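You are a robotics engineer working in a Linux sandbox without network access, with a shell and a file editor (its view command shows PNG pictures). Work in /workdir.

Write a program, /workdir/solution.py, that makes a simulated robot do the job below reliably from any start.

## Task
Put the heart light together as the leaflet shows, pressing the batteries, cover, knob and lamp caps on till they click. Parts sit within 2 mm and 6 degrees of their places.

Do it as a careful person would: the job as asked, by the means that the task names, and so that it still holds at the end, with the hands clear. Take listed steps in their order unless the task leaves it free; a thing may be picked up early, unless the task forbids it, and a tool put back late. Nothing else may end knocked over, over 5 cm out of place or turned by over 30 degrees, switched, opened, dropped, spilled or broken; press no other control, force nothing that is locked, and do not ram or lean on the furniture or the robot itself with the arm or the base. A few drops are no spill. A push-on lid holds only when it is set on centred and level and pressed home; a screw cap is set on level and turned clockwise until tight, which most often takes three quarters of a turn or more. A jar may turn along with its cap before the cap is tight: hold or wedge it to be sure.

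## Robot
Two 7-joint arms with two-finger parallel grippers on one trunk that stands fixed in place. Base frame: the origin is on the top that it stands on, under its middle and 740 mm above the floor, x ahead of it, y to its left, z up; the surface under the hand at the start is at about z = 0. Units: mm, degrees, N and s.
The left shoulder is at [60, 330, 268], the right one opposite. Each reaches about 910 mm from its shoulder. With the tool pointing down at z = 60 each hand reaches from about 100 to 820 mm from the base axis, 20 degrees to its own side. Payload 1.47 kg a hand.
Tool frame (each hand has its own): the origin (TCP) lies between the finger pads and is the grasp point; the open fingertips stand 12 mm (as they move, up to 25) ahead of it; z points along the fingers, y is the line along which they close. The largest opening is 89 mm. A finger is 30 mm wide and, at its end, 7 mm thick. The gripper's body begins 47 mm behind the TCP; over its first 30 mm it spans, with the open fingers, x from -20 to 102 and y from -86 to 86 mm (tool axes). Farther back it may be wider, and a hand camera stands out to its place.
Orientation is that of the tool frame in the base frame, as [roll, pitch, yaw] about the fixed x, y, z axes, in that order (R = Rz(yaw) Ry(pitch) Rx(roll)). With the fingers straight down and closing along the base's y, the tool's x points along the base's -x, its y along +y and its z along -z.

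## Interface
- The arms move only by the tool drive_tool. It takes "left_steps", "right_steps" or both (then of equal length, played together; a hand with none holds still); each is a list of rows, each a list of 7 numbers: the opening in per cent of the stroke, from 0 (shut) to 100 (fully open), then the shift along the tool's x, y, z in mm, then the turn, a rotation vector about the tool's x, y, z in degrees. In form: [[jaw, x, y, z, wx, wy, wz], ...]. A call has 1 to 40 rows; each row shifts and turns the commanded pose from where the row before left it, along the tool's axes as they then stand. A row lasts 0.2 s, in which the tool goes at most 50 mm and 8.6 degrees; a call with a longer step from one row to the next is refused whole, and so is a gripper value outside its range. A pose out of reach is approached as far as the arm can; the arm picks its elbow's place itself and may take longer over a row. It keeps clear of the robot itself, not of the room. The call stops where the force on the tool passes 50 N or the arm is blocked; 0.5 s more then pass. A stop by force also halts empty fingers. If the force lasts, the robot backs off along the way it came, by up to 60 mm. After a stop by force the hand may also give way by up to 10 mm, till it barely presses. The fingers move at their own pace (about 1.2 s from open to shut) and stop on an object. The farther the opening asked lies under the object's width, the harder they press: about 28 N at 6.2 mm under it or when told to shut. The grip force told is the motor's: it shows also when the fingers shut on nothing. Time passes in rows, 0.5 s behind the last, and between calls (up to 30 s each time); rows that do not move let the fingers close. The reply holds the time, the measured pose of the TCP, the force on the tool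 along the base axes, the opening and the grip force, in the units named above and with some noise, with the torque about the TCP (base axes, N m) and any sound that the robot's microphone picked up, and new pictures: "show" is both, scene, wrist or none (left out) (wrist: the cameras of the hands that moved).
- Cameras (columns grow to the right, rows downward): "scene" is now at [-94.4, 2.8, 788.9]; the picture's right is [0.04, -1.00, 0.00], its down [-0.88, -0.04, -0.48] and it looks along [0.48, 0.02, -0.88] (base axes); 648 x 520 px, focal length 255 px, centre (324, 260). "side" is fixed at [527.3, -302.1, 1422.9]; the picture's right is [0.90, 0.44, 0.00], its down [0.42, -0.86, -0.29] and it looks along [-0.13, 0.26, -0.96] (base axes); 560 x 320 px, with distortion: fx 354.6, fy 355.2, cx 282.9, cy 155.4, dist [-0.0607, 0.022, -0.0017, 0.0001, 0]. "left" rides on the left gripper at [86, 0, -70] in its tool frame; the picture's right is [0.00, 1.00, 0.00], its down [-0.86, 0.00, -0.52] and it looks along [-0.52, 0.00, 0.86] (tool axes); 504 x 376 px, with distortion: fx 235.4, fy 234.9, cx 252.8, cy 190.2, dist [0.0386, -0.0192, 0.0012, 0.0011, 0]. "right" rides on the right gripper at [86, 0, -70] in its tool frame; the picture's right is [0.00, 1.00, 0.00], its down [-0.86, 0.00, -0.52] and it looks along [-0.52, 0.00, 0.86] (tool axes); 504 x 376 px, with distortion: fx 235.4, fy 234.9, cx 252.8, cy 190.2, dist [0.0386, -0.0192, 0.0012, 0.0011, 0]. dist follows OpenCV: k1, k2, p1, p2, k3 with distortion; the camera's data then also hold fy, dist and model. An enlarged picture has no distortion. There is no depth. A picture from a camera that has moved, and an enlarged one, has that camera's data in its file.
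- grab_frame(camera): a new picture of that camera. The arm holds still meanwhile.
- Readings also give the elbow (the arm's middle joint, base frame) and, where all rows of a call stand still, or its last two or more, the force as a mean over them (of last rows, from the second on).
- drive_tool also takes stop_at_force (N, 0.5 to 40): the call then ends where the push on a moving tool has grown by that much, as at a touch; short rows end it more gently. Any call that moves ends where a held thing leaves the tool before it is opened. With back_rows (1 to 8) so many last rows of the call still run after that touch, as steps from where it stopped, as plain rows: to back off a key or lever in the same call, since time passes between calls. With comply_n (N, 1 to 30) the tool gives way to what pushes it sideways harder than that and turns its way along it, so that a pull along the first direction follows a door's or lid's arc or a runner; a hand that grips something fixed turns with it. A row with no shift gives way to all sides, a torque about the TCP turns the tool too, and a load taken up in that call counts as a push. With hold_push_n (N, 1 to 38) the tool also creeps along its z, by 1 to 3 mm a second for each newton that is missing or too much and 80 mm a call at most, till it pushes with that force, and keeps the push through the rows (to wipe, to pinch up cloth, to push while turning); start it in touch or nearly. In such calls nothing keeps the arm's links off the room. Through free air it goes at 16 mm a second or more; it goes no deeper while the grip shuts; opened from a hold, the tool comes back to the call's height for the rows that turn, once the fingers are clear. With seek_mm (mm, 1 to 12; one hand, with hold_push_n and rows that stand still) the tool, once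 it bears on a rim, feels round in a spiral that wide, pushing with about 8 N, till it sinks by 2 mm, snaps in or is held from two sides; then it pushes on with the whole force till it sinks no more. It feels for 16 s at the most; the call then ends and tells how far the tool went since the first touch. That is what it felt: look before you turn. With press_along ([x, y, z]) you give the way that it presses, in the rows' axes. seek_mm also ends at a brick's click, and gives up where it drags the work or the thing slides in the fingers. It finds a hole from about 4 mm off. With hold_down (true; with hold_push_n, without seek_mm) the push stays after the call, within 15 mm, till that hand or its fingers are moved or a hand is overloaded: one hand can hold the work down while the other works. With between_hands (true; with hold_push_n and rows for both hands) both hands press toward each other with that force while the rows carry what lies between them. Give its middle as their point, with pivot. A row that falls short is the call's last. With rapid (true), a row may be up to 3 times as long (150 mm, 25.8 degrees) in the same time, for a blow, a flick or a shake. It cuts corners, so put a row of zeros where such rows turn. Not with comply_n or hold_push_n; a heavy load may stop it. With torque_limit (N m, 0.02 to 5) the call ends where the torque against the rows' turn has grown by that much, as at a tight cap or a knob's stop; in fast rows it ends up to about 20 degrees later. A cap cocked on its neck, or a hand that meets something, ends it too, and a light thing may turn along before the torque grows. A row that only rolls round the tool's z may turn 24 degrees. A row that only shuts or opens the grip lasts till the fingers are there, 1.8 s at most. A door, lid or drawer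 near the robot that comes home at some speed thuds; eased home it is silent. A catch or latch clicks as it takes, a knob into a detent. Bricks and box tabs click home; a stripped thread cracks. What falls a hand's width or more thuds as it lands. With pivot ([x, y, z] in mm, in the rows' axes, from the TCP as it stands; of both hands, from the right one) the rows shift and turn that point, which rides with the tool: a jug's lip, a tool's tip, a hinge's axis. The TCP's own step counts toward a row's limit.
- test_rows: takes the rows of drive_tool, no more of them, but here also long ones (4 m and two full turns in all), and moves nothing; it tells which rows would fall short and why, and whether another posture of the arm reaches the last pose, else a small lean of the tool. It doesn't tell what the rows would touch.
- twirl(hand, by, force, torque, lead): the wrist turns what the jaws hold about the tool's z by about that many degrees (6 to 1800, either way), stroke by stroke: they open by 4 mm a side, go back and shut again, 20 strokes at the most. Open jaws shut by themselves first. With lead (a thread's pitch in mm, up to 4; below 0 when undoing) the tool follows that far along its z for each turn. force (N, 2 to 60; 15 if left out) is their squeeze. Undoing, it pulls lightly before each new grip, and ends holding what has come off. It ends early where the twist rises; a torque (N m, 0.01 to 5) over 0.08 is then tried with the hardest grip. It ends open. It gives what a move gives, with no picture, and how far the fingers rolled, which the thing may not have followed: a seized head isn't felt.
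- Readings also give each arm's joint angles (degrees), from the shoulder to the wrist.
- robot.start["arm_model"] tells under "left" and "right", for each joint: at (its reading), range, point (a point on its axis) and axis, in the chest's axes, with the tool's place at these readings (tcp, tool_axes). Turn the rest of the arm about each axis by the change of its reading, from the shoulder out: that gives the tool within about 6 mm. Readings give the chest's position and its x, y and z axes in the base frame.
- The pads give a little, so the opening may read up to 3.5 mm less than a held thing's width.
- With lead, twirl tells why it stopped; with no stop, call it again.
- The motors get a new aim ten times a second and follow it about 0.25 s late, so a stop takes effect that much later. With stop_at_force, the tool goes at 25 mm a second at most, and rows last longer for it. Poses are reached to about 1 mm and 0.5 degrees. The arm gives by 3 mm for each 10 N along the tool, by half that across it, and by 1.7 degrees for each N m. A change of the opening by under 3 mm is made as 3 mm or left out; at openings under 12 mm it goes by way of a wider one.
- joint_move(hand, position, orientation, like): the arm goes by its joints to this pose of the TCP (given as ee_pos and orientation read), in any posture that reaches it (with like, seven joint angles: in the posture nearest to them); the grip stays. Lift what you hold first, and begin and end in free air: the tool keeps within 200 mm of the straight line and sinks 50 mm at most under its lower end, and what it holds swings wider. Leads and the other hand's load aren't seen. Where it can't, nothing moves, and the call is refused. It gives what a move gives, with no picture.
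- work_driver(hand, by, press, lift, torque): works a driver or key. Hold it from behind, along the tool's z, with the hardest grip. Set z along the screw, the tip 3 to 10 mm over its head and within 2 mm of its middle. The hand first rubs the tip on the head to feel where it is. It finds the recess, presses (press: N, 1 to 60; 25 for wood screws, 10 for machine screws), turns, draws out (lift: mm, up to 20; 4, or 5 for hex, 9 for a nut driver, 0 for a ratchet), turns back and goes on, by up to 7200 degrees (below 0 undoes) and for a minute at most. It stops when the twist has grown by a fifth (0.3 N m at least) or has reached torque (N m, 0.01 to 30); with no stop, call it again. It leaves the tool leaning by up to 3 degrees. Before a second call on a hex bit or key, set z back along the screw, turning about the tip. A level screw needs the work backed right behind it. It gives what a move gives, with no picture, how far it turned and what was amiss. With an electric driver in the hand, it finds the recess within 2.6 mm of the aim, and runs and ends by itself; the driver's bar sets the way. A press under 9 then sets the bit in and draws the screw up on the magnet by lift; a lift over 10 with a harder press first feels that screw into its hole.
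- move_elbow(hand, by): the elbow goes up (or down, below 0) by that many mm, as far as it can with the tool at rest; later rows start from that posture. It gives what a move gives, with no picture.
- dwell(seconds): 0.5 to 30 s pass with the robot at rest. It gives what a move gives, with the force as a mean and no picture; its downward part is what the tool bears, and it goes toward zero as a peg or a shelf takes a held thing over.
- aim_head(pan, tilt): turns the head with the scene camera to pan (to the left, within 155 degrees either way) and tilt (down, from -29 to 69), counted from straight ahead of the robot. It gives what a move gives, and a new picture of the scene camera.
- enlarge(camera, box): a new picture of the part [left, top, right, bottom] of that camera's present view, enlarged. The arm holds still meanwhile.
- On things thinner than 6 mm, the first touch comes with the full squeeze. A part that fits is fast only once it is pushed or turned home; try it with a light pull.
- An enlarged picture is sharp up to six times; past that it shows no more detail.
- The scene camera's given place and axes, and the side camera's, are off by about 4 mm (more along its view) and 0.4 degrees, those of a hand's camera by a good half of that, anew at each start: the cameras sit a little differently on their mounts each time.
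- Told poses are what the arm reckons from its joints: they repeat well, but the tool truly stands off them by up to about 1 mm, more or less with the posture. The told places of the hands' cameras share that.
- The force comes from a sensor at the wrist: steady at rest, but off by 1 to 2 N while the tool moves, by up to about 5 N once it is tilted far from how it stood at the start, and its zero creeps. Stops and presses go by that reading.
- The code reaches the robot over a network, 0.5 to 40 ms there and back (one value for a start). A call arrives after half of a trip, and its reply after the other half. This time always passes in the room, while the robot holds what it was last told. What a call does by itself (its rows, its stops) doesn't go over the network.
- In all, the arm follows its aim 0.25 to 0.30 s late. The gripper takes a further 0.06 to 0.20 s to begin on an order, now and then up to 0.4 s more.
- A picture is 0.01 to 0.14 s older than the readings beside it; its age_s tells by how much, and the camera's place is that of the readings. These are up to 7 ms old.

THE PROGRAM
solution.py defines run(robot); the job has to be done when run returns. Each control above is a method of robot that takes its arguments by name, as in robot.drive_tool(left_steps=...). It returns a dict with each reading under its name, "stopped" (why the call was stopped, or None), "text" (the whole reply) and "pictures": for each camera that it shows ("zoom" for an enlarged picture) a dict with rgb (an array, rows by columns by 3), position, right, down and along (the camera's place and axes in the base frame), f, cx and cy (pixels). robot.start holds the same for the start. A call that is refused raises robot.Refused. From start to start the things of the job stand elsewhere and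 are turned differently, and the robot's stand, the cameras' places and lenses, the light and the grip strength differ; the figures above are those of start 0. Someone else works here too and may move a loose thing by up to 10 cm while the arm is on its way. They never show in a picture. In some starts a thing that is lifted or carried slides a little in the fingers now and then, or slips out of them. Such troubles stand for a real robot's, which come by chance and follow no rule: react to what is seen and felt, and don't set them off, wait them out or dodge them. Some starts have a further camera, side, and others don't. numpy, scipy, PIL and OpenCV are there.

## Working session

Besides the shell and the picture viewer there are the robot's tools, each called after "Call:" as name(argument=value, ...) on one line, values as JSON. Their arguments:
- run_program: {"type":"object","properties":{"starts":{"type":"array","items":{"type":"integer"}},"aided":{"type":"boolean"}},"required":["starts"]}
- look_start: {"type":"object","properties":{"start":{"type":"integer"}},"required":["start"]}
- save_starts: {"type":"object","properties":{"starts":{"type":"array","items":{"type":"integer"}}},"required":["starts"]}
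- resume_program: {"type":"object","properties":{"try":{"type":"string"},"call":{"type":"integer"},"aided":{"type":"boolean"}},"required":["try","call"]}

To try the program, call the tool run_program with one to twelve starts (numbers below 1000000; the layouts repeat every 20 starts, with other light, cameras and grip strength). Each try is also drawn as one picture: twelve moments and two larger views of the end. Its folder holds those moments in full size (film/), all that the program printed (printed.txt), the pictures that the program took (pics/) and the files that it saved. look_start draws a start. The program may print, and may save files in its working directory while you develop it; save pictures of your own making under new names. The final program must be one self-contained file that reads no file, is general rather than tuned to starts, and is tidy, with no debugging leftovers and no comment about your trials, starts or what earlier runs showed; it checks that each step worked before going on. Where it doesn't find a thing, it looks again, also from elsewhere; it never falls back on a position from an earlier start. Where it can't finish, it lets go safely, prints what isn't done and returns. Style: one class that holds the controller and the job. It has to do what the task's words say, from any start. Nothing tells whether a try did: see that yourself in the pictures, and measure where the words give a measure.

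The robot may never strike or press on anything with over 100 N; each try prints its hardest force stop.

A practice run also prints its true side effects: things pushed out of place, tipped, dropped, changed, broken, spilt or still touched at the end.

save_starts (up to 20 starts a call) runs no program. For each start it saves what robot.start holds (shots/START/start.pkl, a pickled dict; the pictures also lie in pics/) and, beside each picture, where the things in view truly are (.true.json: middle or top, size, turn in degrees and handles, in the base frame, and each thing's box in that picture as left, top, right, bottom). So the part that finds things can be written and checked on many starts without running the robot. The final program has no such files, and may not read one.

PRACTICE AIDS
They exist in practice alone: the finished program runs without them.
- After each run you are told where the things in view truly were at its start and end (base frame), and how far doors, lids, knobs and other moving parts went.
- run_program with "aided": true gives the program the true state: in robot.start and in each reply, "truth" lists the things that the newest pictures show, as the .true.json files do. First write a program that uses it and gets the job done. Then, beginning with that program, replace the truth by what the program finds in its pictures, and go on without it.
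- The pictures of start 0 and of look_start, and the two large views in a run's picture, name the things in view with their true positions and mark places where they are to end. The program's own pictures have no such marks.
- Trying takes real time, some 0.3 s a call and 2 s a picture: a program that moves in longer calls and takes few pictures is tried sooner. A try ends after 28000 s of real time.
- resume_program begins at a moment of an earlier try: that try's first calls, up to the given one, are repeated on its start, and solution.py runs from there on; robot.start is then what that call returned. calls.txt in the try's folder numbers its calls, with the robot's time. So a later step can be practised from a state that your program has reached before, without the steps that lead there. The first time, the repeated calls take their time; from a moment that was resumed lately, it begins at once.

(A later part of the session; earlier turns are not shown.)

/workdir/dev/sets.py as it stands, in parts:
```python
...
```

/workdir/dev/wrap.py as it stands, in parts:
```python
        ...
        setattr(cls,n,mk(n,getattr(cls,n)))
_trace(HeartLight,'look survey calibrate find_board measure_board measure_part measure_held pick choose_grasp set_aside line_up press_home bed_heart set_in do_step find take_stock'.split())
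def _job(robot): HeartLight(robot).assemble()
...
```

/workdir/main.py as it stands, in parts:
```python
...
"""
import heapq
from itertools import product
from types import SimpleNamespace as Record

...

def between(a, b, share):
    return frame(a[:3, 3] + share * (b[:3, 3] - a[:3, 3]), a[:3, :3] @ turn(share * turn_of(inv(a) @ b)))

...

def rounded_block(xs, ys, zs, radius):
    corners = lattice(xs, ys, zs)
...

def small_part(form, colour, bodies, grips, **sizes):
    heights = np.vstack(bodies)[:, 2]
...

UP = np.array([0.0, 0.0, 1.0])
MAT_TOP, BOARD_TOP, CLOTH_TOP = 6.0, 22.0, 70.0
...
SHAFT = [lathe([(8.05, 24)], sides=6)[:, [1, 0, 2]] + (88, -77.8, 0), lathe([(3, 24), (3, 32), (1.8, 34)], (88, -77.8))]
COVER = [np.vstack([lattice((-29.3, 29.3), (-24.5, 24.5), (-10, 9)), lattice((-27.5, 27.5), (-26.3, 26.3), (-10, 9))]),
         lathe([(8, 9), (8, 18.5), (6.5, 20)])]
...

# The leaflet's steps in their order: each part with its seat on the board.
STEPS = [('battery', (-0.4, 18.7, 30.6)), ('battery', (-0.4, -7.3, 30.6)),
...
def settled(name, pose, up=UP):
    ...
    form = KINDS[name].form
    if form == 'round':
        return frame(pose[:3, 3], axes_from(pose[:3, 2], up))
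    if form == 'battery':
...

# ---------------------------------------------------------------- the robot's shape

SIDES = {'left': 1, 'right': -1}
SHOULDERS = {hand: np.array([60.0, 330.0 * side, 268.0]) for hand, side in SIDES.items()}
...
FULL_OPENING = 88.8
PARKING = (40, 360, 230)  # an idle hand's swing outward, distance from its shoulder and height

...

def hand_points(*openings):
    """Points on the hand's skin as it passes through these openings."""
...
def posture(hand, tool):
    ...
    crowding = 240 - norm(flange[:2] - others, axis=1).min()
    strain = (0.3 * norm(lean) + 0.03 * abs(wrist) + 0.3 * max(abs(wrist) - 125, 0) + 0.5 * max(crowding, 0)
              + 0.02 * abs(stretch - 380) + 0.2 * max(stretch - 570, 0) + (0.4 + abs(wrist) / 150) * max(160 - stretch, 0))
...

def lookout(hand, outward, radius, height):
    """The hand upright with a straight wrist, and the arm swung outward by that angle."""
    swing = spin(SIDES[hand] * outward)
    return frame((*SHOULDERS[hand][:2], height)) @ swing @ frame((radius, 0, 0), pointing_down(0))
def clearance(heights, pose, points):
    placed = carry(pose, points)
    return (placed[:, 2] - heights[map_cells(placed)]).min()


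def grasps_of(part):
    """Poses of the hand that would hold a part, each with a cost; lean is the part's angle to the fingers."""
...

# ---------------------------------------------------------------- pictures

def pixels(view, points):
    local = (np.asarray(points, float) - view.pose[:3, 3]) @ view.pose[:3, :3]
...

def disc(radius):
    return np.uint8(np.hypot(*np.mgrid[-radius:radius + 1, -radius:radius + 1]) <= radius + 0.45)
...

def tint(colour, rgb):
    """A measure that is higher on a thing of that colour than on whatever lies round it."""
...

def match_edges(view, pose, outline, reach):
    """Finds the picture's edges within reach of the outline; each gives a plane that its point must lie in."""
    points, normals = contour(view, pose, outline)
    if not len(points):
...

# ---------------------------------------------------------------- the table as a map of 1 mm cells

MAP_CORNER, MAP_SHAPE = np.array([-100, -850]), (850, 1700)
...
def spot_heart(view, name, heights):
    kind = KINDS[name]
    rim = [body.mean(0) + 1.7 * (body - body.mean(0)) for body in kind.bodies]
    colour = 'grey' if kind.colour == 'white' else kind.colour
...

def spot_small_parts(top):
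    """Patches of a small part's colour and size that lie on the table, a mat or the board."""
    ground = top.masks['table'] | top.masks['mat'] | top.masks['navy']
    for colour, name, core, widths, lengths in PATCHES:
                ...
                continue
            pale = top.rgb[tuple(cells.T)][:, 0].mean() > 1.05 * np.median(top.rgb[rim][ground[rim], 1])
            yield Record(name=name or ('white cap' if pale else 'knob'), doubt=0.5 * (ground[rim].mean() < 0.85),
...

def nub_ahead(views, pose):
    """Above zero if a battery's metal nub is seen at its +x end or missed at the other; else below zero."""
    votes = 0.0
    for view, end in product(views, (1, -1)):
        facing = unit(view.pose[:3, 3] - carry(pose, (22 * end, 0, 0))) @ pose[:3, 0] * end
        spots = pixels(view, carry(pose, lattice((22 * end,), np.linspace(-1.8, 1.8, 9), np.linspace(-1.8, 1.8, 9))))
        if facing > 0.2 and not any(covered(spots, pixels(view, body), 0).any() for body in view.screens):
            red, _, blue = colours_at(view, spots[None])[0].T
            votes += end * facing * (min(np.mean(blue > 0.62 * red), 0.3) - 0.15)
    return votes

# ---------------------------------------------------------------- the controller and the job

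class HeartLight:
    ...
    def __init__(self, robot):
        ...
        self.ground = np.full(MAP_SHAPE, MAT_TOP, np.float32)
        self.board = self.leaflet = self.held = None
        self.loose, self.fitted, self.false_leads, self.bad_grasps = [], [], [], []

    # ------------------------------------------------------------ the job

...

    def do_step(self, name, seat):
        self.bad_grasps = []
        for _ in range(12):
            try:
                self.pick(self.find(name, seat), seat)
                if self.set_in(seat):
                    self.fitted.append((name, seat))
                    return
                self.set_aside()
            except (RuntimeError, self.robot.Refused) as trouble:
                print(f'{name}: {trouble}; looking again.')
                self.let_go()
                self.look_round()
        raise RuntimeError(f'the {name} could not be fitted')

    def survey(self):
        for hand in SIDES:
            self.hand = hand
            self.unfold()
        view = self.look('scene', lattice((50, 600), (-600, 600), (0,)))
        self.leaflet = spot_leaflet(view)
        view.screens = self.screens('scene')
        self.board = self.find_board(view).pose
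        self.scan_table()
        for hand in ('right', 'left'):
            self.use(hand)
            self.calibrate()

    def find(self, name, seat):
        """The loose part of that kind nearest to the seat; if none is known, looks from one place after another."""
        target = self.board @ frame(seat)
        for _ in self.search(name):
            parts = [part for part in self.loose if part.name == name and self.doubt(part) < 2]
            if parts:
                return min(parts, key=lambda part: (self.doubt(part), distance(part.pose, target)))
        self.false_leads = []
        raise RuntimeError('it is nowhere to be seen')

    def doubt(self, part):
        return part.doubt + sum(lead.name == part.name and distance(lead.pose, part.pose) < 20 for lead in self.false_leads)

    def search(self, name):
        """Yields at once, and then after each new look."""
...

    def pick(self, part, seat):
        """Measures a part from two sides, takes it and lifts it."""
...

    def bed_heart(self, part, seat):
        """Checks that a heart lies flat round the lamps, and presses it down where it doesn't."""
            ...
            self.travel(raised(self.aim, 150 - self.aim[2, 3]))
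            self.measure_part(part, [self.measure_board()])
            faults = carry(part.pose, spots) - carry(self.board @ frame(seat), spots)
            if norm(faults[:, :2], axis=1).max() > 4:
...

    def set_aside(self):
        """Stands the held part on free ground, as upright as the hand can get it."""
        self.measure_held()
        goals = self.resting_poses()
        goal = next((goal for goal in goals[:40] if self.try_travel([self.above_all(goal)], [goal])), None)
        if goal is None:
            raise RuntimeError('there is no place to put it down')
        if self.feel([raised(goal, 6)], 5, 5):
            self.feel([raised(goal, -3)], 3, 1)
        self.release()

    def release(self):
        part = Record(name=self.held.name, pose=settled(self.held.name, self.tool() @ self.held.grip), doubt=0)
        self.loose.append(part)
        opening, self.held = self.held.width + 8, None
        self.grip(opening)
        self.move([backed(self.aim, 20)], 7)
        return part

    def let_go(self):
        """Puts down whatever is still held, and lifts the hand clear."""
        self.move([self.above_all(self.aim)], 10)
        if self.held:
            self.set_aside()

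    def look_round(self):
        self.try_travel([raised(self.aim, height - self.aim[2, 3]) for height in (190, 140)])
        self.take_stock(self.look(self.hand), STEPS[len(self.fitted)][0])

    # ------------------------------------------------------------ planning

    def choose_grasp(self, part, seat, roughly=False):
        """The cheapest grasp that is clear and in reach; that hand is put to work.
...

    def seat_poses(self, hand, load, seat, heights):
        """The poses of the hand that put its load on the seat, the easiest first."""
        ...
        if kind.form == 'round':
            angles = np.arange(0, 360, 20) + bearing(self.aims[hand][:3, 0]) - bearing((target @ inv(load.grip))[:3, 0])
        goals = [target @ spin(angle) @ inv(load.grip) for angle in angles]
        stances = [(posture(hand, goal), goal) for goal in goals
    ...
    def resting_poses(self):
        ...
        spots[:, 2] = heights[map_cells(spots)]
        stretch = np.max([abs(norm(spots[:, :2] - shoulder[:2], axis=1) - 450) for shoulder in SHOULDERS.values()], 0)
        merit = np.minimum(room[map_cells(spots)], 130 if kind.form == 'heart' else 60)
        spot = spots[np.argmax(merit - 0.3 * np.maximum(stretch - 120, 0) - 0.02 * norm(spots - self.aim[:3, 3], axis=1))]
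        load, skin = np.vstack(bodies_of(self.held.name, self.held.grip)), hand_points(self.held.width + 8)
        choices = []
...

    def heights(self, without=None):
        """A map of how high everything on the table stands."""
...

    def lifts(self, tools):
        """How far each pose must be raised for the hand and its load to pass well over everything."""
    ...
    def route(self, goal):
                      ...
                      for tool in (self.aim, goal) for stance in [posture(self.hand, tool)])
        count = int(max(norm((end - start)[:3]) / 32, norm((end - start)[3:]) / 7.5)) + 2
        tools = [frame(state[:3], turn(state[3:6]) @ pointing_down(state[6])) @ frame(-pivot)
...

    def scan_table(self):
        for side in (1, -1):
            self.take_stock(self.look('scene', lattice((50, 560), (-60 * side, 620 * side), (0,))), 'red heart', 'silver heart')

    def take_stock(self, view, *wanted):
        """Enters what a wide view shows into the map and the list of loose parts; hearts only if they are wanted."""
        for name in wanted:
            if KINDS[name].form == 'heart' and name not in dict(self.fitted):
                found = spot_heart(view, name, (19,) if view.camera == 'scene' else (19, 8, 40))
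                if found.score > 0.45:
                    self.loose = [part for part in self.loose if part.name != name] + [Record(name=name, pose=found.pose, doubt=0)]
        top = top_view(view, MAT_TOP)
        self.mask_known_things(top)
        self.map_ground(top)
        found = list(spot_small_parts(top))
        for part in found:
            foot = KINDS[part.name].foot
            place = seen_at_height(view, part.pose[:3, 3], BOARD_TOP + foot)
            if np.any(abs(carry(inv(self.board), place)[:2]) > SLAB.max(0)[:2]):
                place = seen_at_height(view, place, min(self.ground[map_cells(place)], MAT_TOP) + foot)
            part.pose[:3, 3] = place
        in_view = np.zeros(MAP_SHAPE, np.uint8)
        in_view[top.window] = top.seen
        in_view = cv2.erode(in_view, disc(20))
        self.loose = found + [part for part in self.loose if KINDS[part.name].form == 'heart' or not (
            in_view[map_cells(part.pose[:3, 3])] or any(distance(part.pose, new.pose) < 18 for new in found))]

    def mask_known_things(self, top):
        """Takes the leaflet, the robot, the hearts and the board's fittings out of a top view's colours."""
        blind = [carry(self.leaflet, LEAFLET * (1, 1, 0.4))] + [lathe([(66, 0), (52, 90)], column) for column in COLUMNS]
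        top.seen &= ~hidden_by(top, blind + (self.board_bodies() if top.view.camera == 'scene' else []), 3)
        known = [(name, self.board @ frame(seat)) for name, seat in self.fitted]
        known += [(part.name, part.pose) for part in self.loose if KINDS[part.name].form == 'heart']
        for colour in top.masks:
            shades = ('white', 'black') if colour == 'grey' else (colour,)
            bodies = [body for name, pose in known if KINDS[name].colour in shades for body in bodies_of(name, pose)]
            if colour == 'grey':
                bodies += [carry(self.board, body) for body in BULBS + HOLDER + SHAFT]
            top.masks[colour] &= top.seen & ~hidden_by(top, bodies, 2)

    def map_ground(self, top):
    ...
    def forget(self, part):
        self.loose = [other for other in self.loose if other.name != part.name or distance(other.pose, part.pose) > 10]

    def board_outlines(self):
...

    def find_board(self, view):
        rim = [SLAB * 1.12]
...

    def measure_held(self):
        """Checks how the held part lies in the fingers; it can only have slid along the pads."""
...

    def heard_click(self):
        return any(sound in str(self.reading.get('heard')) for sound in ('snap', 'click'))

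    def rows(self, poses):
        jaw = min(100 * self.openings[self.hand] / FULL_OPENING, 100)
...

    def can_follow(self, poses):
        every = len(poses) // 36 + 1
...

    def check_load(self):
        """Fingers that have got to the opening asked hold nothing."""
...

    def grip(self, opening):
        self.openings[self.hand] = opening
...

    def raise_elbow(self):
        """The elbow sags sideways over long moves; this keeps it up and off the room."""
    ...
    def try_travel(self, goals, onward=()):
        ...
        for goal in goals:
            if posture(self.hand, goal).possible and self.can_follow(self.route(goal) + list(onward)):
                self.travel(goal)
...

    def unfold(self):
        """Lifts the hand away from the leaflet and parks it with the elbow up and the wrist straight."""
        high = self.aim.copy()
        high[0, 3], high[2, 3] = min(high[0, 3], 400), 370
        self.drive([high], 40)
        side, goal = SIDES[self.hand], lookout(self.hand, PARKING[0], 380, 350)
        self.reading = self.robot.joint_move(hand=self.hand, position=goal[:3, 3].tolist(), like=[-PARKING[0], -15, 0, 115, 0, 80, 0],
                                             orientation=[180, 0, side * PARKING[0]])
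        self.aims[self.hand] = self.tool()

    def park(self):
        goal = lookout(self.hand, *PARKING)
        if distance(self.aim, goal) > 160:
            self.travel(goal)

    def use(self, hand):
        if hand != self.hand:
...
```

```bash
cd /workdir && cp main.py dev/main_012.py && cat dev/ed.py && cat > e_tmp.py <<'EOF'
from dev.ed import *
rep('''def between(a, b, share):''','''def on_table(pose):
    return frame((*pose[:2, 3], 0)) @ spin(bearing(pose[:3, 0]))


def between(a, b, share):''')
rep('''def rounded_block(''','''def scaled(body, factor):
    return body.mean(0) + factor * (body - body.mean(0))


def rounded_block(''')
span('def small_part(','UP = np.array','''def hold(place, heading, width, roll=0, cost=0.0, swivels=True):
    """A way to hold a part: the pads close along its y. If it swivels, the fingers may come at any angle."""
    pose = frame(place, turn([0, 0, heading]) @ turn([roll, 0, 0]))
    return Record(pose=pose, width=width, cost=cost, swivels=swivels)


def small_part(form, colour, bodies, holds, **sizes):
    heights = np.vstack(bodies)[:, 2]
    return Record(form=form, colour=colour, bodies=bodies, outline=feature(colour, bodies), holds=holds,
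                  foot=-heights.min(), top=heights.max(), **sizes)


def round_part(colour, profile, waist, width):
    body = lathe(profile)
    holds = [hold((0, 0, waist), heading, width) for heading in range(0, 360, 15)]
    holds += [hold((0, 0, 0), 0, np.ptp(body[:, 2]), roll, cost=40) for roll in (90, -90)]
    return small_part('round', colour, [body], holds, depths=(4, 1.5), entry=10, caught=5, release=0)


def battery():
    """Its nub is at +x."""
    body = lathe([(4.75, -21.55), (5.2, -21.05), (5.2, 21.05), (4.75, 21.55)])[:, [2, 0, 1]]
    holds = [hold((0, 0, 0), heading, 10.5, roll, abs(roll)) for heading in (0, 180) for roll in (0, 9, -9, 16, -16)]
    return small_part('battery', 'orange', [body], holds, depths=(3, 1.8), entry=10, caught=7.5, release=5)


def battery_cover():
    box = np.vstack([lattice((-x, x), (-y, y), (-10, 9)) for x, y in ((29.3, 24.5), (27.5, 26.3))])
    handle = lathe([(8, 9), (8, 18.5), (6.5, 20)])
    holds = [hold((0, 0, 15), heading, 16, swivels=False) for heading in range(0, 360, 15)]
    holds += [hold((0, 0, 0), heading, 58.6 if heading % 180 else 52.6, cost=30) for heading in range(0, 360, 90)]
    return small_part('cover', 'pink', [box, handle], holds, depths=(4,), entry=14, caught=6, release=0)


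def card_heart(colour, width):
    holes = [lathe([(4.9, 0)], lamp, 8)[::-1] for lamp in LAMPS]
    outline = feature(colour, [heart_line(width / 2), heart_line(-width / 2)[::-1]] + holes, solid=False)
    discs = [lathe([(width / 2, -5), (width / 2, 0)], point, 12) for point in heart_line(0)[::2]]
    holds = [hold((side * x, y, 0), heading - side * 42, width, cost=-0.1 * y, swivels=False)
             for x, y in ((60.9, -10), (42, -31), (20, -55.5)) for side in (1, -1) for heading in (90, 270)]
    return Record(form='heart', colour=colour, bodies=[np.vstack(pair) for pair in zip(discs, discs[1:] + discs)],
                  outline=outline, holds=holds, foot=5, top=0, depths=(6, 3.5), entry=20, caught=11, release=3)


''')
span('COVER = [np','# The leaflet\'s steps','''CAP_PROFILE = [(10.4, -10), (10.4, 1), (9.3, 5.3), (6.4, 8.6), (2.5, 10)]
LEAFLET = np.vstack([lattice((-6, 150), (-220, 220), (0,)), lattice((135, 150), (-220, 220), (280,))])

# depths: how far the fingertips reach past the place that they hold, at best and at least. The other three are
# heights above the part's seat: where it first meets the board's fittings (entry), where it can no longer fall
# off (caught), and the lowest that the fingers can bring it (release).
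KINDS = {'battery': battery(), 'red heart': card_heart('red', 34), 'silver heart': card_heart('white', 24),
         'cover': battery_cover(), 'knob': round_part('black', [(10.85, -8), (10.85, 4), (9.35, 8)], 0, 22),
         **{colour + ' cap': round_part(colour, CAP_PROFILE, -2, 21) for colour in ('red', 'white', 'yellow')}}

''')
span("    if form == 'round':\n        leanings","\n\n# ---------------------------------------------------------------- the robot's shape","""    angles = []
    if form == 'round':
        angles = [(0, 0, 0), (0, 180, 0), *product([0], [22], range(0, 360, 90))]
        angles += product([0], [95], range(0, 360, 30))
    if form == 'cover':
        angles = [(0, 0, heading) for heading in range(0, 180, 15)]
        angles += [(*side, heading) for side in ((90, 0), (0, 90), (165, 0), (0, 165)) for heading in range(0, 360, 20)]
    return [Rotation.from_euler('xyz', triple, degrees=True).as_matrix() for triple in angles]
""")
rep("PARKING = (40, 360, 230)","PARKING = (40, 380, 350)")
rep('''def hand_points(*openings):''','''@lru_cache
def hand_points(*openings):''')
rep('import heapq\n','import heapq\nfrom functools import lru_cache\n')
span('    strain = (0.3 * norm(lean)','\n\ndef lookout','''    strain = 0.3 * norm(lean) + 0.03 * abs(wrist) + 0.3 * max(abs(wrist) - 125, 0) + 0.5 * max(crowding, 0)
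    strain += 0.02 * abs(stretch - 380) + 0.2 * max(stretch - 570, 0) + (0.4 + abs(wrist) / 150) * max(160 - stretch, 0)
    return Record(lean=lean, heading=forearm + wrist, strain=strain, possible=100 < stretch < 635 and abs(wrist) < 160)
''')
span('def grasps_of(part):','\n\n# ---------------------------------------------------------------- pictures','''def tightness(roomy, bare, pose, points):
    """What it costs to bring the hand this near to things, given their heights with and without a margin."""
    if clearance(roomy, pose, points) > 0.5:
        return 0.0
    gap = clearance(bare, pose, points)
    return 45 + 25 * max(0.3 - gap, 0) if gap > -2.5 else np.inf


def grasps_of(part):
    """For each way that the hand can face a part: its pose centred on it, and the grasps like that with their costs.

    A grasp is direct if the fingers run along the part's axis, as they must to seat it.
    """
    kind = KINDS[part.name]
    for way in kind.holds:
        place = part.pose @ way.pose
        slope = abs(90 - angle_between(place[:3, 1], UP))
        plumb = np.degrees(np.arctan2(place[2, 0], place[2, 2]))
        leans = [0] if abs(plumb) < 45 else []
        if way.swivels:
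            leans += [plumb + pitch for pitch in (0, 10, 18, 26, 34, -15, -25, -35, -45, -55) if abs(plumb + pitch) > 6]
        for lean in leans if slope < 32 else ():
            centred = place @ frame(axes=pointing_down(0, lean))
            skew = angle_between(-centred[:3, 2], settled(part.name, part.pose, -centred[:3, 2])[:3, 2])
            grasps = []
            for shift, depth, room in product((0, 4, -4, 8, -8, 11, -11), kind.depths, (16, 7, 4)):
                cost = way.cost + 0.4 * slope + (40 + 0.8 * skew) * (skew > 3)
                cost += 0.2 * shift ** 2 + 4 * (kind.depths[0] - depth) + 300 / room ** 2
                grasps.append(Record(tool=centred @ frame((shift, 0, depth - fingertip(way.width))), centred=centred,
                                     width=way.width, opening=way.width + room, direct=skew <= 3, cost=cost))
            yield centred, grasps


def as_held(part, tool, width):
    """A part as the load of a hand at that pose."""
    return Record(name=part.name, grip=inv(tool) @ settled(part.name, part.pose, -tool[:3, 2]), width=width)
''')
# pictures
span('''    placed = carry(pose, points)
    spots, ahead = pixels(view, placed)''','\n\ndef match_edges','''    keep = visible(view, carry(pose, points))
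    return points[keep], normals[keep]
''')
rep('''def disc(radius):''','''def visible(view, points):
    spots, ahead = pixels(view, points), distance_ahead(view, points)
    keep = np.all((spots > 4) & (spots < np.array(view.rgb.shape[1::-1]) - 5), 1) & (ahead > 20)
    for body in view.screens:
        if keep.any():
            keep &= ~(covered(spots, pixels(view, body), 2.0) & (ahead > distance_ahead(view, body).min()))
    return keep


def disc(radius):''')
rep('''def tint(colour, rgb):''','''def mask_name(colour):
    return 'grey' if colour in ('white', 'black') else colour


def tint(colour, rgb):''')
rep('''# ---------------------------------------------------------------- the table as a map of 1 mm cells
''','''def fit_part(name, guess, views):
    """The pose of a loose part that lies near guess, whichever way up."""
    outlines = [KINDS[name].outline]
    rough = fit(views, outlines, guess, (6, 6, 3, 2, 2, 8), (7, 4, 2)).pose
    guesses = [frame(rough[:3, 3], axes) for axes in ways_to_lie(name)] + [rough]
    found = best_of((fit(views, outlines, pose, (4, 4, 3, 10, 10, 10)) for pose in guesses), 0.9)
    if found.score and len(views) > 1:
        rolled_on = fit(views[-1:], outlines, found.pose, (4, 4, 0.3, 5, 5, 10))
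        found = rolled_on if rolled_on.score > found.score + 0.15 else found
    if found.score and KINDS[name].form == 'round' and tilt(found.pose) < 6:
        upright = fit(views, outlines, frame(found.pose[:3, 3]), (2, 2, 2, 0.01, 0.01, 0.01), (1, 0.6))
        found.pose = frame(upright.pose[:3, 3])
    return found


def colour_share(name, pose, view):
    """How much of the place where a part is taken to be shows its colour."""
    points = np.vstack([scaled(body, factor) for body in bodies_of(name, pose) for factor in (0.4, 0.6, 0.8)])
    points = points[visible(view, points)]
    if not len(points):
        return 0.0
    return colour_masks(colours_at(view, pixels(view, points)[None]))[mask_name(KINDS[name].colour)].mean()


def grounded(name, pose, view):
    """A part that seems to lie a little under the table, a mat or the board, brought up along the line of sight."""
    lowest = np.vstack(bodies_of(name, pose))[:, 2].min()
    sunk = [level - lowest for level in (0, MAT_TOP, BOARD_TOP) if 0 < level - lowest < (2.5 if level else 9)]
    return frame(seen_at_height(view, pose[:3, 3], pose[2, 3] + sum(sunk)), pose[:3, :3])


# ---------------------------------------------------------------- the table as a map of 1 mm cells
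''')
span("    rim = [body.mean(0) + 1.7","\n\ndef spot_small_parts","""    rim, colour = [scaled(body, 1.7) for body in kind.bodies], mask_name(kind.colour)
    guesses = (guess for height in heights
               for guess in search_shape(top_view(view, height), colour, kind.bodies, rim, range(0, 360, 10), 3))
    return best_of((fit([view], [kind.outline], guess, (9, 9, 4, 3, 3, 9), (9, 6, 4, 2, 1)) for guess in guesses), 0.6)
""")
span("            pale = top.rgb","\n\ndef nub_ahead","""            red, _, blue = top.rgb[tuple(cells.T)].mean(0)
            pale = red > 1.05 * np.median(top.rgb[rim][ground[rim], 1])
            doubt = 0.4 * (ground[rim].mean() < 0.85) + 0.5 * (colour == 'grey' and red > 1.03 * blue)
            yield Record(name=name or ('white cap' if pale else 'knob'), doubt=doubt,
                         pose=frame(place) @ spin(angle + 90 * (sides[1] > sides[0])))
""")
span("        spots = pixels(view, carry(pose, lattice((22 * end","            votes +=","""        nub = carry(pose, lattice((22 * end,), np.linspace(-1.8, 1.8, 9), np.linspace(-1.8, 1.8, 9)))
        if facing > 0.2 and visible(view, nub).all():
            red, _, blue = colours_at(view, pixels(view, nub)[None])[0].T
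""")
rep('''# ---------------------------------------------------------------- the controller and the job
''','''def reconcile(views, sightings):
    """How a hand camera sits off its told place, and where the board is, so that its sightings of the board agree."""
    def corrected(change):
        return frame(change[:3], turn(change[3:6])), on_table(sightings[0].pose @ frame(change[6:9], turn(change[9:])))

    def faults(change):
        trim, board = corrected(change)
        off = [misses(seen.edges, view.pose @ inv(view.pose @ trim) @ board) * seen.edges.trust / seen.edges.noise
               / (1 + (misses(seen.edges, seen.pose) / (2 * seen.edges.noise)) ** 4)
               for view, seen in zip(views, sightings)]
        return np.concatenate(off + [3 * change / (3, 3, 3, 0.3, 0.3, 0.3, 30, 30, 1, 1, 1, 10)])

    solution = least_squares(faults, np.zeros(12))
    trim, board = corrected(solution.x)
    return Record(trim=trim, board=board, agreed=np.std(solution.fun) < 1.2 and norm(trim[:3, 3]) < 12)


# ---------------------------------------------------------------- the controller and the job
''')
save()
EOF
python3 e_tmp.py && python3 -c "import main"
```

```text
s=open('/workdir/main.py').read()
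def rep(a,b):
    global s
    assert s.count(a)==1,(s.count(a),a)
    s=s.replace(a,b)
def span(a,b,new):
    global s
    assert s.count(a)==1,(s.count(a),a)
    i=s.index(a);j=s.index(b,i+len(a)) if b else len(s)
    s=s[:i]+new+s[j:]
def save(): open('/workdir/main.py','w').write(s)
```

```bash
cd /workdir && cat > e_tmp.py <<'EOF'
from dev.ed import *
rep("""        self.board = self.leaflet = self.held = None
        self.loose, self.fitted, self.false_leads, self.bad_grasps = [], [], [], []
""","""        self.board = self.leaflet = self.held = None
        self.walls, self.loose, self.fitted, self.false_leads, self.tried_grasps = [], [], [], [], []
        self.clicked = False
""")
span("    def do_step(self","    def search(self",'''    def do_step(self, name, seat):
        self.tried_grasps, troubled = [], False
        for _ in range(24):
            try:
                if troubled:
                    self.let_go()
                    self.look_round(name)
                if self.fit_part(self.find(name, seat), seat):
                    self.fitted.append((name, seat))
                    return
                troubled = False
            except (RuntimeError, self.robot.Refused) as trouble:
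                print(f'{name}: {trouble}; looking again.')
                troubled = True
        raise RuntimeError(f'the {name} could not be fitted')

    def survey(self):
        for hand in SIDES:
            self.hand = hand
            self.unfold()
        view = self.look('scene', lattice((50, 600), (-600, 600), (0,)))
        self.leaflet = spot_leaflet(view)
        self.find_board_from_head()
        across = frame((self.leaflet[0, 3], self.board[1, 3], 0))
        self.walls = [carry(across, lattice((170, 600), (-999, 999), (300,)))]
        self.walls += [carry(across, lattice((-999, 600), (700 * side, 999 * side), (300,))) for side in (1, -1)]
        self.walls += [carry(self.leaflet, lattice((z / 1.9 - 15, 170), (-225, 225), (z,))) for z in range(10, 290, 10)]
        self.scan_table()
        for hand in ('right', 'left'):
            self.use(hand)
            self.calibrate()

    def find(self, name, seat):
        """The likeliest loose part of that kind; if none is known, looks from one place after another."""
        target = self.board @ frame(seat)
        for _ in self.search(name):
            parts = [part for part in self.loose if part.name == name and self.doubt(part) < 2]
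            if parts:
                return min(parts, key=lambda part: (self.doubt(part), distance(part.pose, target)))
        self.false_leads = []
        raise RuntimeError('it is nowhere to be seen')

    def doubt(self, part):
        failures = [lead for lead in self.false_leads if lead.name == part.name and distance(lead.pose, part.pose) < 20]
        return part.doubt + len(failures)

''')
rep("self.fit_part(self.find(name, seat), seat)","self.mount(self.find(name, seat), seat)")
span("    def pick(self","    def bed_heart(",'''    def mount(self, part, seat):
        """Tells whether the part is now on its seat; if not, it lies ready to be taken another way."""
        if not self.pick(part, seat):
            self.false_leads.append(part)
            return distance(part.pose, self.board @ frame(seat)) < 2
        if self.set_in(seat):
            return True
        self.set_aside()
        return False

    def pick(self, part, seat):
        """Measures a part from two sides and takes it; tells whether it came up with a light pull."""
        views = [self.first_look(part, seat)]
        while True:
            self.measure_part(part, views)
            grasp = self.choose_grasp(part, seat, leeway=4 if len(views) == 1 else 0)
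            ready = backed(grasp.tool, 40)
            self.openings[self.hand] = grasp.opening
            if len(views) > 1 and distance(ready, self.aim) < 12 and twist(ready, self.aim) < 20:
                break
            self.travel(ready)
            if len(views) > 3:
                break
            views.append(self.look_at(part.name, part.pose))
        self.tried_grasps.append(grasp)
        if self.feel([backed(grasp.tool, 26)], 6, 5):
            self.feel([grasp.tool], 5, 2.5)
        if distance(self.tool(), grasp.tool) > 3:
            raise RuntimeError('the fingers met something on their way down')
        self.grip(grasp.width - 3.5 if KINDS[part.name].form == 'heart' else 0)
        if abs(self.reading[self.hand + '_gripper_width'] - grasp.width) > 2:
            self.grip(grasp.opening)
            raise RuntimeError('the fingers did not close on it')
        self.held = as_held(part, self.tool(), grasp.width)
        self.forget(part)
        if not self.feel([raised(self.aim, 10)], 6, 3):
            self.release()
            return False
        self.rise()
        return True

    def first_look(self, part, seat):
        """Takes stock round a part, from beside the way that the hand will come, and returns a close view of it."""
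        grasp = self.choose_grasp(part, seat, leeway=35)
        self.openings[self.hand] = grasp.opening
        over = backed(grasp.tool, 130 if KINDS[part.name].form == 'heart' else 75)
        tools = sorted((over @ spin(angle) for angle in (55, -55)), key=lambda tool: posture(self.hand, tool).strain)
        tools += [over @ frame(shift) for shift in ((0, 65, 0), (0, -65, 0), (45, 0, 0), (0, 0, 0), (0, 0, 35))]
        if not self.try_travel(map(self.above_all, tools)):
            self.false_leads.append(part)
            raise RuntimeError('the hand cannot get over it')
        self.take_stock(self.look(self.hand), part.name)
        for other in self.loose:
            if other.name == part.name and 4 < distance(other.pose, part.pose) < 20:
                part.pose = other.pose
        self.forget(part)
        self.loose.append(part)
        return self.look_at(part.name, part.pose)

    def set_in(self, seat):
        """Fits the held part and checks it; returns False if it first has to be taken another way."""
        name, kind = self.held.name, KINDS[self.held.name]
        for nudge in ((0, 0), (0, 0), (1, 0), (-1, 0), (0, 1), (0, -1)):
            goal = self.line_up(seat)
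            if goal is None:
                return False
            goal, self.clicked = goal @ frame((*nudge, 0)), False
            if self.feel([raised(goal, kind.entry + 4)], 5, 5):
                self.feel([raised(goal, kind.release - 6)], 9, 1)
            if self.tool()[2, 3] - goal[2, 3] < kind.caught:
                break
            self.rise()
        else:
            return False
        part = self.release()
        if kind.form == 'heart':
            self.bed_heart(part, seat)
        elif not self.clicked:
            self.press_home(name, seat)
        self.forget(part)
        return True

    def line_up(self, seat):
        """Measures the board and the held part right above the seat; returns the hand's pose for it, if any."""
        for arrived in (False, True, True, True, True):
            goals = (self.seat_poses(self.hand, self.held, seat, self.heights())
                     or self.seat_poses(self.hand, self.held, seat, self.heights(bare=True) - 2))
            near = [goal for goal in goals if norm(goal[:2, 3] - self.aim[:2, 3]) < 8 and twist(goal, self.aim) < 9]
            if arrived and near:
                return near[0]
            if not any(self.try_travel([self.above_all(goal)], [goal]) for goal in goals[:8]):
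                return None
            self.measure_board()
            self.measure_held()
        return None

    def press_home(self, name, seat):
        """Presses on a part's top with the shut fingertips till it clicks."""
        kind = KINDS[name]
        goal = frame(carry(self.board, seat) + (kind.top + fingertip(0)) * UP, pointing_down(bearing(self.aim[:3, 0])))
        self.move([raised(goal, kind.caught + 3)], 10)
        self.grip(0)
        for _ in range(2):
            at_rest = self.force()
            if not self.feel([raised(goal, -5)], 3, 1):
                self.bear_down(at_rest)
            self.move([raised(goal, 12)], 10)
            if self.clicked:
                return
        raise RuntimeError('it did not click')

    def bear_down(self, at_rest):
        """From a touch, pushes harder and harder till there is a click, and eases off again.

        The arm flexes outward under the load, which would cock the part; it is led so that the push stays straight.
        """
        start = self.aim
        inward = unit((SHOULDERS[self.hand] - start[:3, 3]) * (1, 1, 0))
        for _ in range(10):
            force, tool = self.force() - at_rest, self.tool()
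            if self.clicked or norm(force) > 42 or distance(tool, start) > 9:
                break
            depth = min(0.3 * (46 - norm(force)), 7)
            place = self.aim[:3, 3] + depth * (0.55 * inward - UP) + 0.4 * force * (1, 1, 0)
            if not self.lean(frame(place, (start @ inv(tool) @ self.aim)[:3, :3])):
                return
        self.lean(start)

''')
rep("""            self.measure_part(part, [self.measure_board()])
""","""            self.measure_part(part, [self.measure_board()])
""")
span("    def set_aside(self","    # ------------------------------------------------------------ planning",'''    def set_aside(self):
        """Stands the held part on free ground, as upright as the hand can get it."""
        self.measure_held()
        load = np.vstack(bodies_of(self.held.name, self.held.grip))
        right_here = raised(self.aim, -clearance(self.heights(), self.aim, load))
        goals = (goal for goal in self.resting_poses()[:40] if self.try_travel([self.above_all(goal)], [goal]))
        goal = next(goals, right_here)
        if self.feel([raised(goal, 6)], 5, 5):
            self.feel([raised(goal, -3)], 3, 1)
        self.release()

    def release(self):
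        part = Record(name=self.held.name, pose=settled(self.held.name, self.tool() @ self.held.grip), doubt=-0.5)
        self.loose.append(part)
        opening, self.held = self.held.width + 8, None
        self.grip(opening)
        self.drive([backed(self.aim, 20)], 7)
        return part

    def let_go(self):
        """Puts down whatever is still held, and lifts the hand clear."""
        self.rise()
        if self.held:
            self.set_aside()

    def look_round(self, name):
        self.try_travel([raised(self.aim, height - self.aim[2, 3]) for height in (190, 140)])
        over_board = norm(self.aim[:2, 3] - self.board[:2, 3]) < 160
        self.take_stock(self.measure_board() if over_board else self.look(self.hand), name)

''')
span("    def choose_grasp(self","    def seat_poses(",'''    def rank_grasps(self, part):
        """A heap of the grasps on a part by what they cost an arm; those tried before cost more."""
        queue = []
        for (centred, grasps), hand in product(grasps_of(part), SIDES):
            stance = posture(hand, backed(centred, 20))
            cost = stance.strain + 2 * (hand != self.hand) + 0.02 * twist(centred, self.aims[hand])
            cost += sum(15 * likeness(tried.centred, centred) ** 0.3 for tried in self.tried_grasps
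                        if tried.hand == hand and distance(tried.centred, centred) < 6)
            for grasp in grasps if stance.possible else ():
                heapq.heappush(queue, (cost + grasp.cost, len(queue), hand, grasp, False))
        return queue

    def choose_grasp(self, part, seat, leeway):
        """The cheapest grasp that is clear, within leeway, and in reach; that hand is put to work.

        A grasp that can't take the part straight to its seat costs more, as the part has to be taken again.
        """
        roomy, bare = self.heights(part), self.heights(part, bare=True)
        queue, refusals = self.rank_grasps(part), 0
        while queue and refusals < 50:
            cost, number, hand, grasp, judged = heapq.heappop(queue)
            if not judged:
                cost += tightness(roomy, bare, raised(grasp.tool, leeway), hand_points(grasp.opening, grasp.width))
                if cost < np.inf:
                    heapq.heappush(queue, (cost, number, hand, grasp, 'taking' if grasp.direct else 'wholly'))
            elif judged == 'taking':
                goals = self.seat_poses(hand, as_held(part, grasp.tool, grasp.width), seat, roomy)
                cost += min(posture(hand, goals[0]).strain, 30) if goals else 50
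                heapq.heappush(queue, (cost, number, hand, grasp, 'wholly'))
            else:
                self.use(hand)
                ready = backed(grasp.tool, 40)
                if self.can_follow(self.route(ready), [grasp.tool, raised(grasp.tool, 10), raised(ready, 10)]):
                    return Record(**vars(grasp), hand=hand)
                refusals += 1
                queue = sorted((cost + (side == hand) * (3 + 60 * likeness(grasp.tool, rival.tool)), k, side, rival, by)
                               for cost, k, side, rival, by in queue)
        self.false_leads.append(part)
        raise RuntimeError('neither hand can get at it')

''')
rep("""            angles = np.arange(0, 360, 20) + bearing(self.aims[hand][:3, 0]) - bearing((target @ inv(load.grip))[:3, 0])
""","""            as_now = bearing(self.aims[hand][:3, 0]) - bearing((target @ inv(load.grip))[:3, 0])
            angles = as_now + np.arange(0, 360, 20)
""")
span("        stretch = np.max([abs(norm(spots","        load, skin =","""        stretch = np.max([abs(norm((spots - shoulder)[:, :2], axis=1) - 450) for shoulder in SHOULDERS.values()], 0)
        merit = np.minimum(room[map_cells(spots)], 130 if kind.form == 'heart' else 60) - 2 * spots[:, 2]
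        merit -= 0.3 * np.maximum(stretch - 120, 0) + 0.02 * norm(spots - self.aim[:3, 3], axis=1)
        spot = spots[merit.argmax()]
""")
span("    def heights(self","    def lifts(",'''    def heights(self, without=None, bare=False):
        """A map of how high everything stands, with a small margin round it; if bare, no margin and no cloths."""
        bodies = self.board_bodies() + self.walls
        bodies += [body for part in self.loose if part is not without for body in bodies_of(part.name, part.pose)]
        things = np.zeros(MAP_SHAPE, np.float32)
        for body in sorted(bodies, key=lambda body: body[:, 2].max()):
            draw(things, MAP_CORNER, [body], body[:, 2].max())
        if bare:
            return np.maximum(self.ground * (self.ground < CLOTH_TOP), things)
        return cv2.dilate(np.maximum(self.ground, things), disc(2))

''')
span("    def scan_table(self","    def mask_known_things",'''    def scan_table(self):
        for side in (1, -1):
            view = self.look('scene', lattice((50, 560), (-60 * side, 620 * side), (0,)))
            self.take_stock(view, 'red heart', 'silver heart')

    def take_stock(self, view, *wanted):
        """Enters what a wide view shows into the map and the list of loose parts; hearts only if they are wanted."""
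        for name in wanted:
            if KINDS[name].form == 'heart' and name not in dict(self.fitted):
                found = spot_heart(view, name, (19,) if view.camera == 'scene' else (19, 8, 40))
                if found.score > 0.45:
                    self.loose = [part for part in self.loose if part.name != name]
                    self.loose.append(Record(name=name, pose=found.pose, doubt=-0.5))
        top = top_view(view, MAT_TOP)
        self.mask_known_things(top)
        self.map_ground(top)
        found = [part for part in spot_small_parts(top) if self.in_work_area(part.pose[:3, 3])]
        for part in found:
            if part.name == 'knob' and 'knob' in dict(self.fitted):
                part.name, part.doubt = 'white cap', part.doubt + 0.3
            foot = KINDS[part.name].foot
            place = seen_at_height(view, part.pose[:3, 3], BOARD_TOP + foot)
            if np.any(abs(carry(inv(self.board), place)[:2]) > SLAB.max(0)[:2]):
                place = seen_at_height(view, place, min(self.ground[map_cells(place)], MAT_TOP) + foot)
            part.pose[:3, 3] = place
        in_view = np.zeros(MAP_SHAPE, np.uint8)
        in_view[top.window] = top.seen
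        in_view = cv2.erode(in_view, disc(20))

        def outdated(part):
            replaced = any(distance(part.pose, new.pose) < 18 and (new.name == part.name or part.doubt >= 0)
                           for new in found)
            return replaced or (part.doubt >= 0 and in_view[map_cells(part.pose[:3, 3])])

        self.loose = found + [part for part in self.loose if not outdated(part)]

    def in_work_area(self, place):
        return place[0] < self.leaflet[0, 3] + 100 and abs(place[1] - self.board[1, 3]) < 680

''')
span("        blind = [carry(self.leaflet","        top.seen &=","""        blind = [carry(self.leaflet, LEAFLET * (1, 1, 0.4))] + [lathe([(66, 0), (52, 90)], at) for at in COLUMNS]
        blind += [lathe([(40, 0), (40, 50)], shoulder - (75, 0, 0)) for shoulder in SHOULDERS.values()]
""")
span("            shades = (","            if colour == 'grey':\n                bodies +=","""            bodies = [body for name, pose in known if mask_name(KINDS[name].colour) == colour
                      for body in bodies_of(name, pose)]
""")
rep("""        self.loose = [other for other in self.loose if other.name != part.name or distance(other.pose, part.pose) > 10]
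""","""        alike = [name for name, kind in KINDS.items() if kind.form == KINDS[part.name].form]
        self.loose = [other for other in self.loose if other.name not in alike or distance(other.pose, part.pose) > 10]
""")
span("    def find_board(self","    def measure_held(",'''    def find_board(self, view, slack=(9, 9, 0.1, 0.05, 0.05, 9)):
        poses = search_shape(top_view(view, BOARD_TOP), 'navy', [SLAB], [SLAB * 1.12], range(0, 180, 5), 2)
        guesses = [on_table(pose) @ spin(angle) for pose in poses for angle in range(0, 360, 90)]
        guesses += [] if self.board is None else [self.board]
        return best_of(fit([view], self.board_outlines(), guess, slack, (12, 8, 5, 3, 2, 1)) for guess in guesses)

    def find_board_from_head(self):
        found = self.find_board(self.look('scene', lattice((50, 620), (-450, 400), (0,))))
        if found.score < 0.25:
            raise RuntimeError('the lamp board is not to be seen')
        self.board = on_table(found.pose)

    def measure_board(self):
        """Measures the board anew, looking wider if it has been moved; returns the hand camera's view."""
        view = self.look(self.hand)
        load = bodies_of(self.held.name, self.tool() @ self.held.grip) if self.held else []
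        screened = Record(**{**vars(view), 'screens': view.screens + load})
        found = fit([screened], self.board_outlines(), self.board, (4, 4, 0.05, 0.02, 0.02, 2))
        if found.score < 0.65:
            found = best_of([found, self.find_board(screened)])
        if found.score > 0.45:
            self.board = on_table(found.pose)
        else:
            self.park()
            self.find_board_from_head()
        return view

    def board_lookouts(self):
        middle = self.board[:3, 3] + 150 * UP
        headings = bearing(middle - SHOULDERS[self.hand]) + SIDES[self.hand] * np.array([100, -15, -130])
        return [frame(middle, pointing_down(heading)) @ frame((25, 0, 0)) for heading in headings]

    def calibrate(self):
        """Finds how the camera truly sits on the working hand, from views of the board from three sides."""
        for needed in (3, 3, 2):
            views = [self.look(self.hand) for tool in self.board_lookouts() if self.try_travel([self.above_all(tool)])]
            sightings = [self.find_board(view, (9, 9, 6, 1, 1, 9)) for view in views]
            if len(views) >= needed and min(seen.score for seen in sightings) > 0.65:
                result = reconcile(views, sightings)
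                if result.agreed:
                    self.cameras[self.hand].mount = self.cameras[self.hand].mount @ result.trim
                    self.board = result.board
                    return
            self.park()
            self.find_board_from_head()
        raise RuntimeError('the lamp board cannot be measured')

    def measure_part(self, part, views):
        """Sets a loose part's pose from close views, having made sure that it is that part."""
        found = fit_part(part.name, part.pose, views)
        genuine = found.score > 0.4 and found.score + colour_share(part.name, found.pose, views[-1]) > 1.12
        if genuine and part.name == 'knob' and found.score < 0.85:
            genuine = fit_part('white cap', found.pose, views).score < found.score + 0.1
        if not genuine:
            self.false_leads.append(part)
            self.forget(part)
            raise RuntimeError('it is not where it was seen')
        backward = part.name == 'battery' and nub_ahead(views, found.pose) < 0
        part.pose = settled(part.name, grounded(part.name, found.pose, views[-1]) @ spin(180 * backward))
        return found

''')
span("    def heard_click(self","    def rows(",'''    def force(self):
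        return np.array(self.reading[self.hand + '_ft_force'])

''')
span("    def can_follow(self","    def check_load(",'''    def can_follow(self, route, onward=()):
        poses = route[:-1:len(route) // 34 + 1] + route[-1:] + list(onward)
        return 'fall short' not in self.robot.test_rows(**self.rows(poses))['text']

    def play(self, poses, **options):
        """Sends one row for each pose; tells whether nothing stopped the hand."""
        self.reading = self.robot.drive_tool(**self.rows(poses), **options)
        self.aims[self.hand] = self.tool() if self.reading['stopped'] else poses[-1]
        self.clicked |= any(sound in str(self.reading.get('heard')) for sound in ('snap', 'click'))
        return not self.reading['stopped']

    def drive(self, goals, pace, **options):
        """Drives the working hand through these poses by pace a row; tells whether nothing stopped it."""
        poses = []
        for start, goal in zip([self.aim] + goals, goals):
            count = int(max(distance(start, goal) / pace, twist(start, goal) / min(8.4, pace))) + 1
            poses += [between(start, goal, (k + 1) / count) for k in range(count)]
        for first in range(0, len(poses), 40):
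            free = self.play(poses[first:first + 40], **options)
            self.track_aim()
            self.check_load()
            if not free:
                return False
        return True

    def track_aim(self):
        """The robot doesn't tell what its rows add up to: that is estimated from where the hand comes to rest."""
        tool = self.tool()
        lost = distance(tool, self.aim) > 1.3 or twist(tool, self.aim) > 0.9
        self.aims[self.hand] = tool if lost else between(self.aim, tool, 0.3)

''')
span("    def grip(self","    def raise_elbow(",'''    def lean(self, goal):
        """Changes the aim while the hand bears on something, so that the arm flexes by the difference."""
        return self.play([between(self.aim, goal, share) for share in (0.25, 0.5, 0.75, 1, 1, 1)])

    def grip(self, opening):
        self.openings[self.hand] = opening
        self.play([self.aim] * 3)

    def rise(self):
        """Draws the hand back along its fingers till it is above everything."""
        self.drive([backed(self.aim, self.lifts([self.aim])[0] / max(-self.aim[2, 2], 0.8))], 12)

    def travel(self, goal):
        self.move(self.route(goal) + [goal])
        self.raise_elbow()

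''')
rep("self.can_follow(self.route(goal) + list(onward))","self.can_follow(self.route(goal), onward)")
rep("norm((end - start)[:3]) / 32,","norm((end - start)[:3]) / (24 if self.held else 32),")
span("    def unfold(self","    def use(self",'''    def unfold(self):
        """Lifts the hand away from the leaflet and parks it with the elbow up and the wrist straight."""
        high = self.aim.copy()
        high[0, 3], high[2, 3] = np.clip(high[0, 3], 300, 400), 370
        self.drive([high], 40)
        goal = lookout(self.hand, *PARKING)
        self.reading = self.robot.joint_move(hand=self.hand, position=goal[:3, 3].tolist(),
                                             orientation=[180, 0, float(bearing(goal[:3, 0]))],
                                             like=[-PARKING[0], -15, 0, 115, 0, 80, 0])
        self.aims[self.hand] = self.tool()

    def park(self):
        goal = lookout(self.hand, *PARKING)
        if distance(self.aim, goal) > 20 and not self.try_travel([goal]):
            self.unfold()

''')
save()
EOF
python3 e_tmp.py && python3 -c "import main" && awk 'length>120{print FILENAME": "FNR}' main.py; sed -i "s/press_home bed_heart/press_home bear_down bed_heart/" dev/wrap.py
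cat > /tmp/c.py <<'EOF'
import sys,time;sys.path.insert(0,'/workdir/dev')
from sets import *
np.set_printoptions(precision=2,suppress=True,linewidth=200)
S={}
for e in entries():
    t=time.time();f=fit_part(e.name,e.guess,e.views);t=time.time()-t
    c=colour_share(e.name,f.pose,e.views[-1]) if f.score else 0
    g=f.score>0.4 and f.score+c>1.12;w=0
    if g and e.name=='knob' and f.score<0.85: w=fit_part('white cap',f.pose,e.views).score;g=w<f.score+.1
    if g!=(e.pose is not None) or 1.0<f.score+c<1.4 or w: print(e.run,e.views[-1].n,e.name,'old %.2f new %.2f col %.2f white %.2f'%(e.score,f.score,c,w),g)
    if g: S.setdefault(e.name,[]).append((f.score,c,t))
for n,r in S.items(): print(n,len(r),np.percentile(r,[0,50,100],axis=0).T.ravel())
EOF
python3 /tmp/c.py
```

```text
main.py: 1375
12.3 284 knob old 0.81 new 0.81 col 0.92 white 0.50 True
12.3 287 knob old 0.83 new 0.83 col 0.88 white 0.47 True
12.3 291 knob old 0.78 new 0.78 col 0.85 white 0.51 True
12.5 163 knob old 0.00 new 0.38 col 0.67 white 0.00 False
12.7 165 knob old 0.81 new 0.81 col 0.94 white 0.67 True
12.7 168 knob old 0.80 new 0.80 col 0.92 white 0.56 True
12.7 510 white cap old 0.43 new 0.43 col 0.20 white 0.00 False
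12.8 162 red heart old 0.00 new 0.27 col 0.84 white 0.00 False
12.8 352 white cap old 0.00 new 0.21 col 1.00 white 0.00 False
12.9 202 knob old 0.57 new 0.63 col 0.88 white 0.49 True
12.9 211 knob old 0.57 new 0.72 col 0.89 white 0.51 True
12.9 266 knob old 0.49 new 0.51 col 0.32 white 0.00 False
12.9 287 knob old 0.53 new 0.55 col 0.60 white 0.41 True
12.9 299 knob old 0.45 new 0.48 col 0.76 white 0.37 True
12.9 304 knob old 0.45 new 0.41 col 0.52 white 0.00 False
12.9 347 knob old 0.51 new 0.52 col 0.55 white 0.00 False
12.9 376 knob old 0.64 new 0.64 col 1.00 white 0.89 False
battery 74 [0.85 0.95 1.   0.76 0.95 1.   0.01 0.02 0.05]
red heart 44 [0.78 0.88 0.97 0.82 0.97 0.99 0.02 0.04 0.13]
silver heart 27 [0.65 0.93 0.98 0.95 0.97 1.   0.02 0.04 0.1 ]
cover 19 [0.85 0.99 1.   1.   1.   1.   0.02 0.15 2.84]
knob 23 [0.48 0.9  0.98 0.6  0.89 0.94 0.02 0.05 0.37]
red cap 46 [0.79 0.96 0.99 0.78 0.95 1.   0.01 0.04 0.36]
white cap 93 [0.76 0.97 1.   0.95 1.   1.   0.01 0.04 0.45]
yellow cap 60 [0.82 0.96 1.   0.82 0.97 1.   0.02 0.03 0.43]
```

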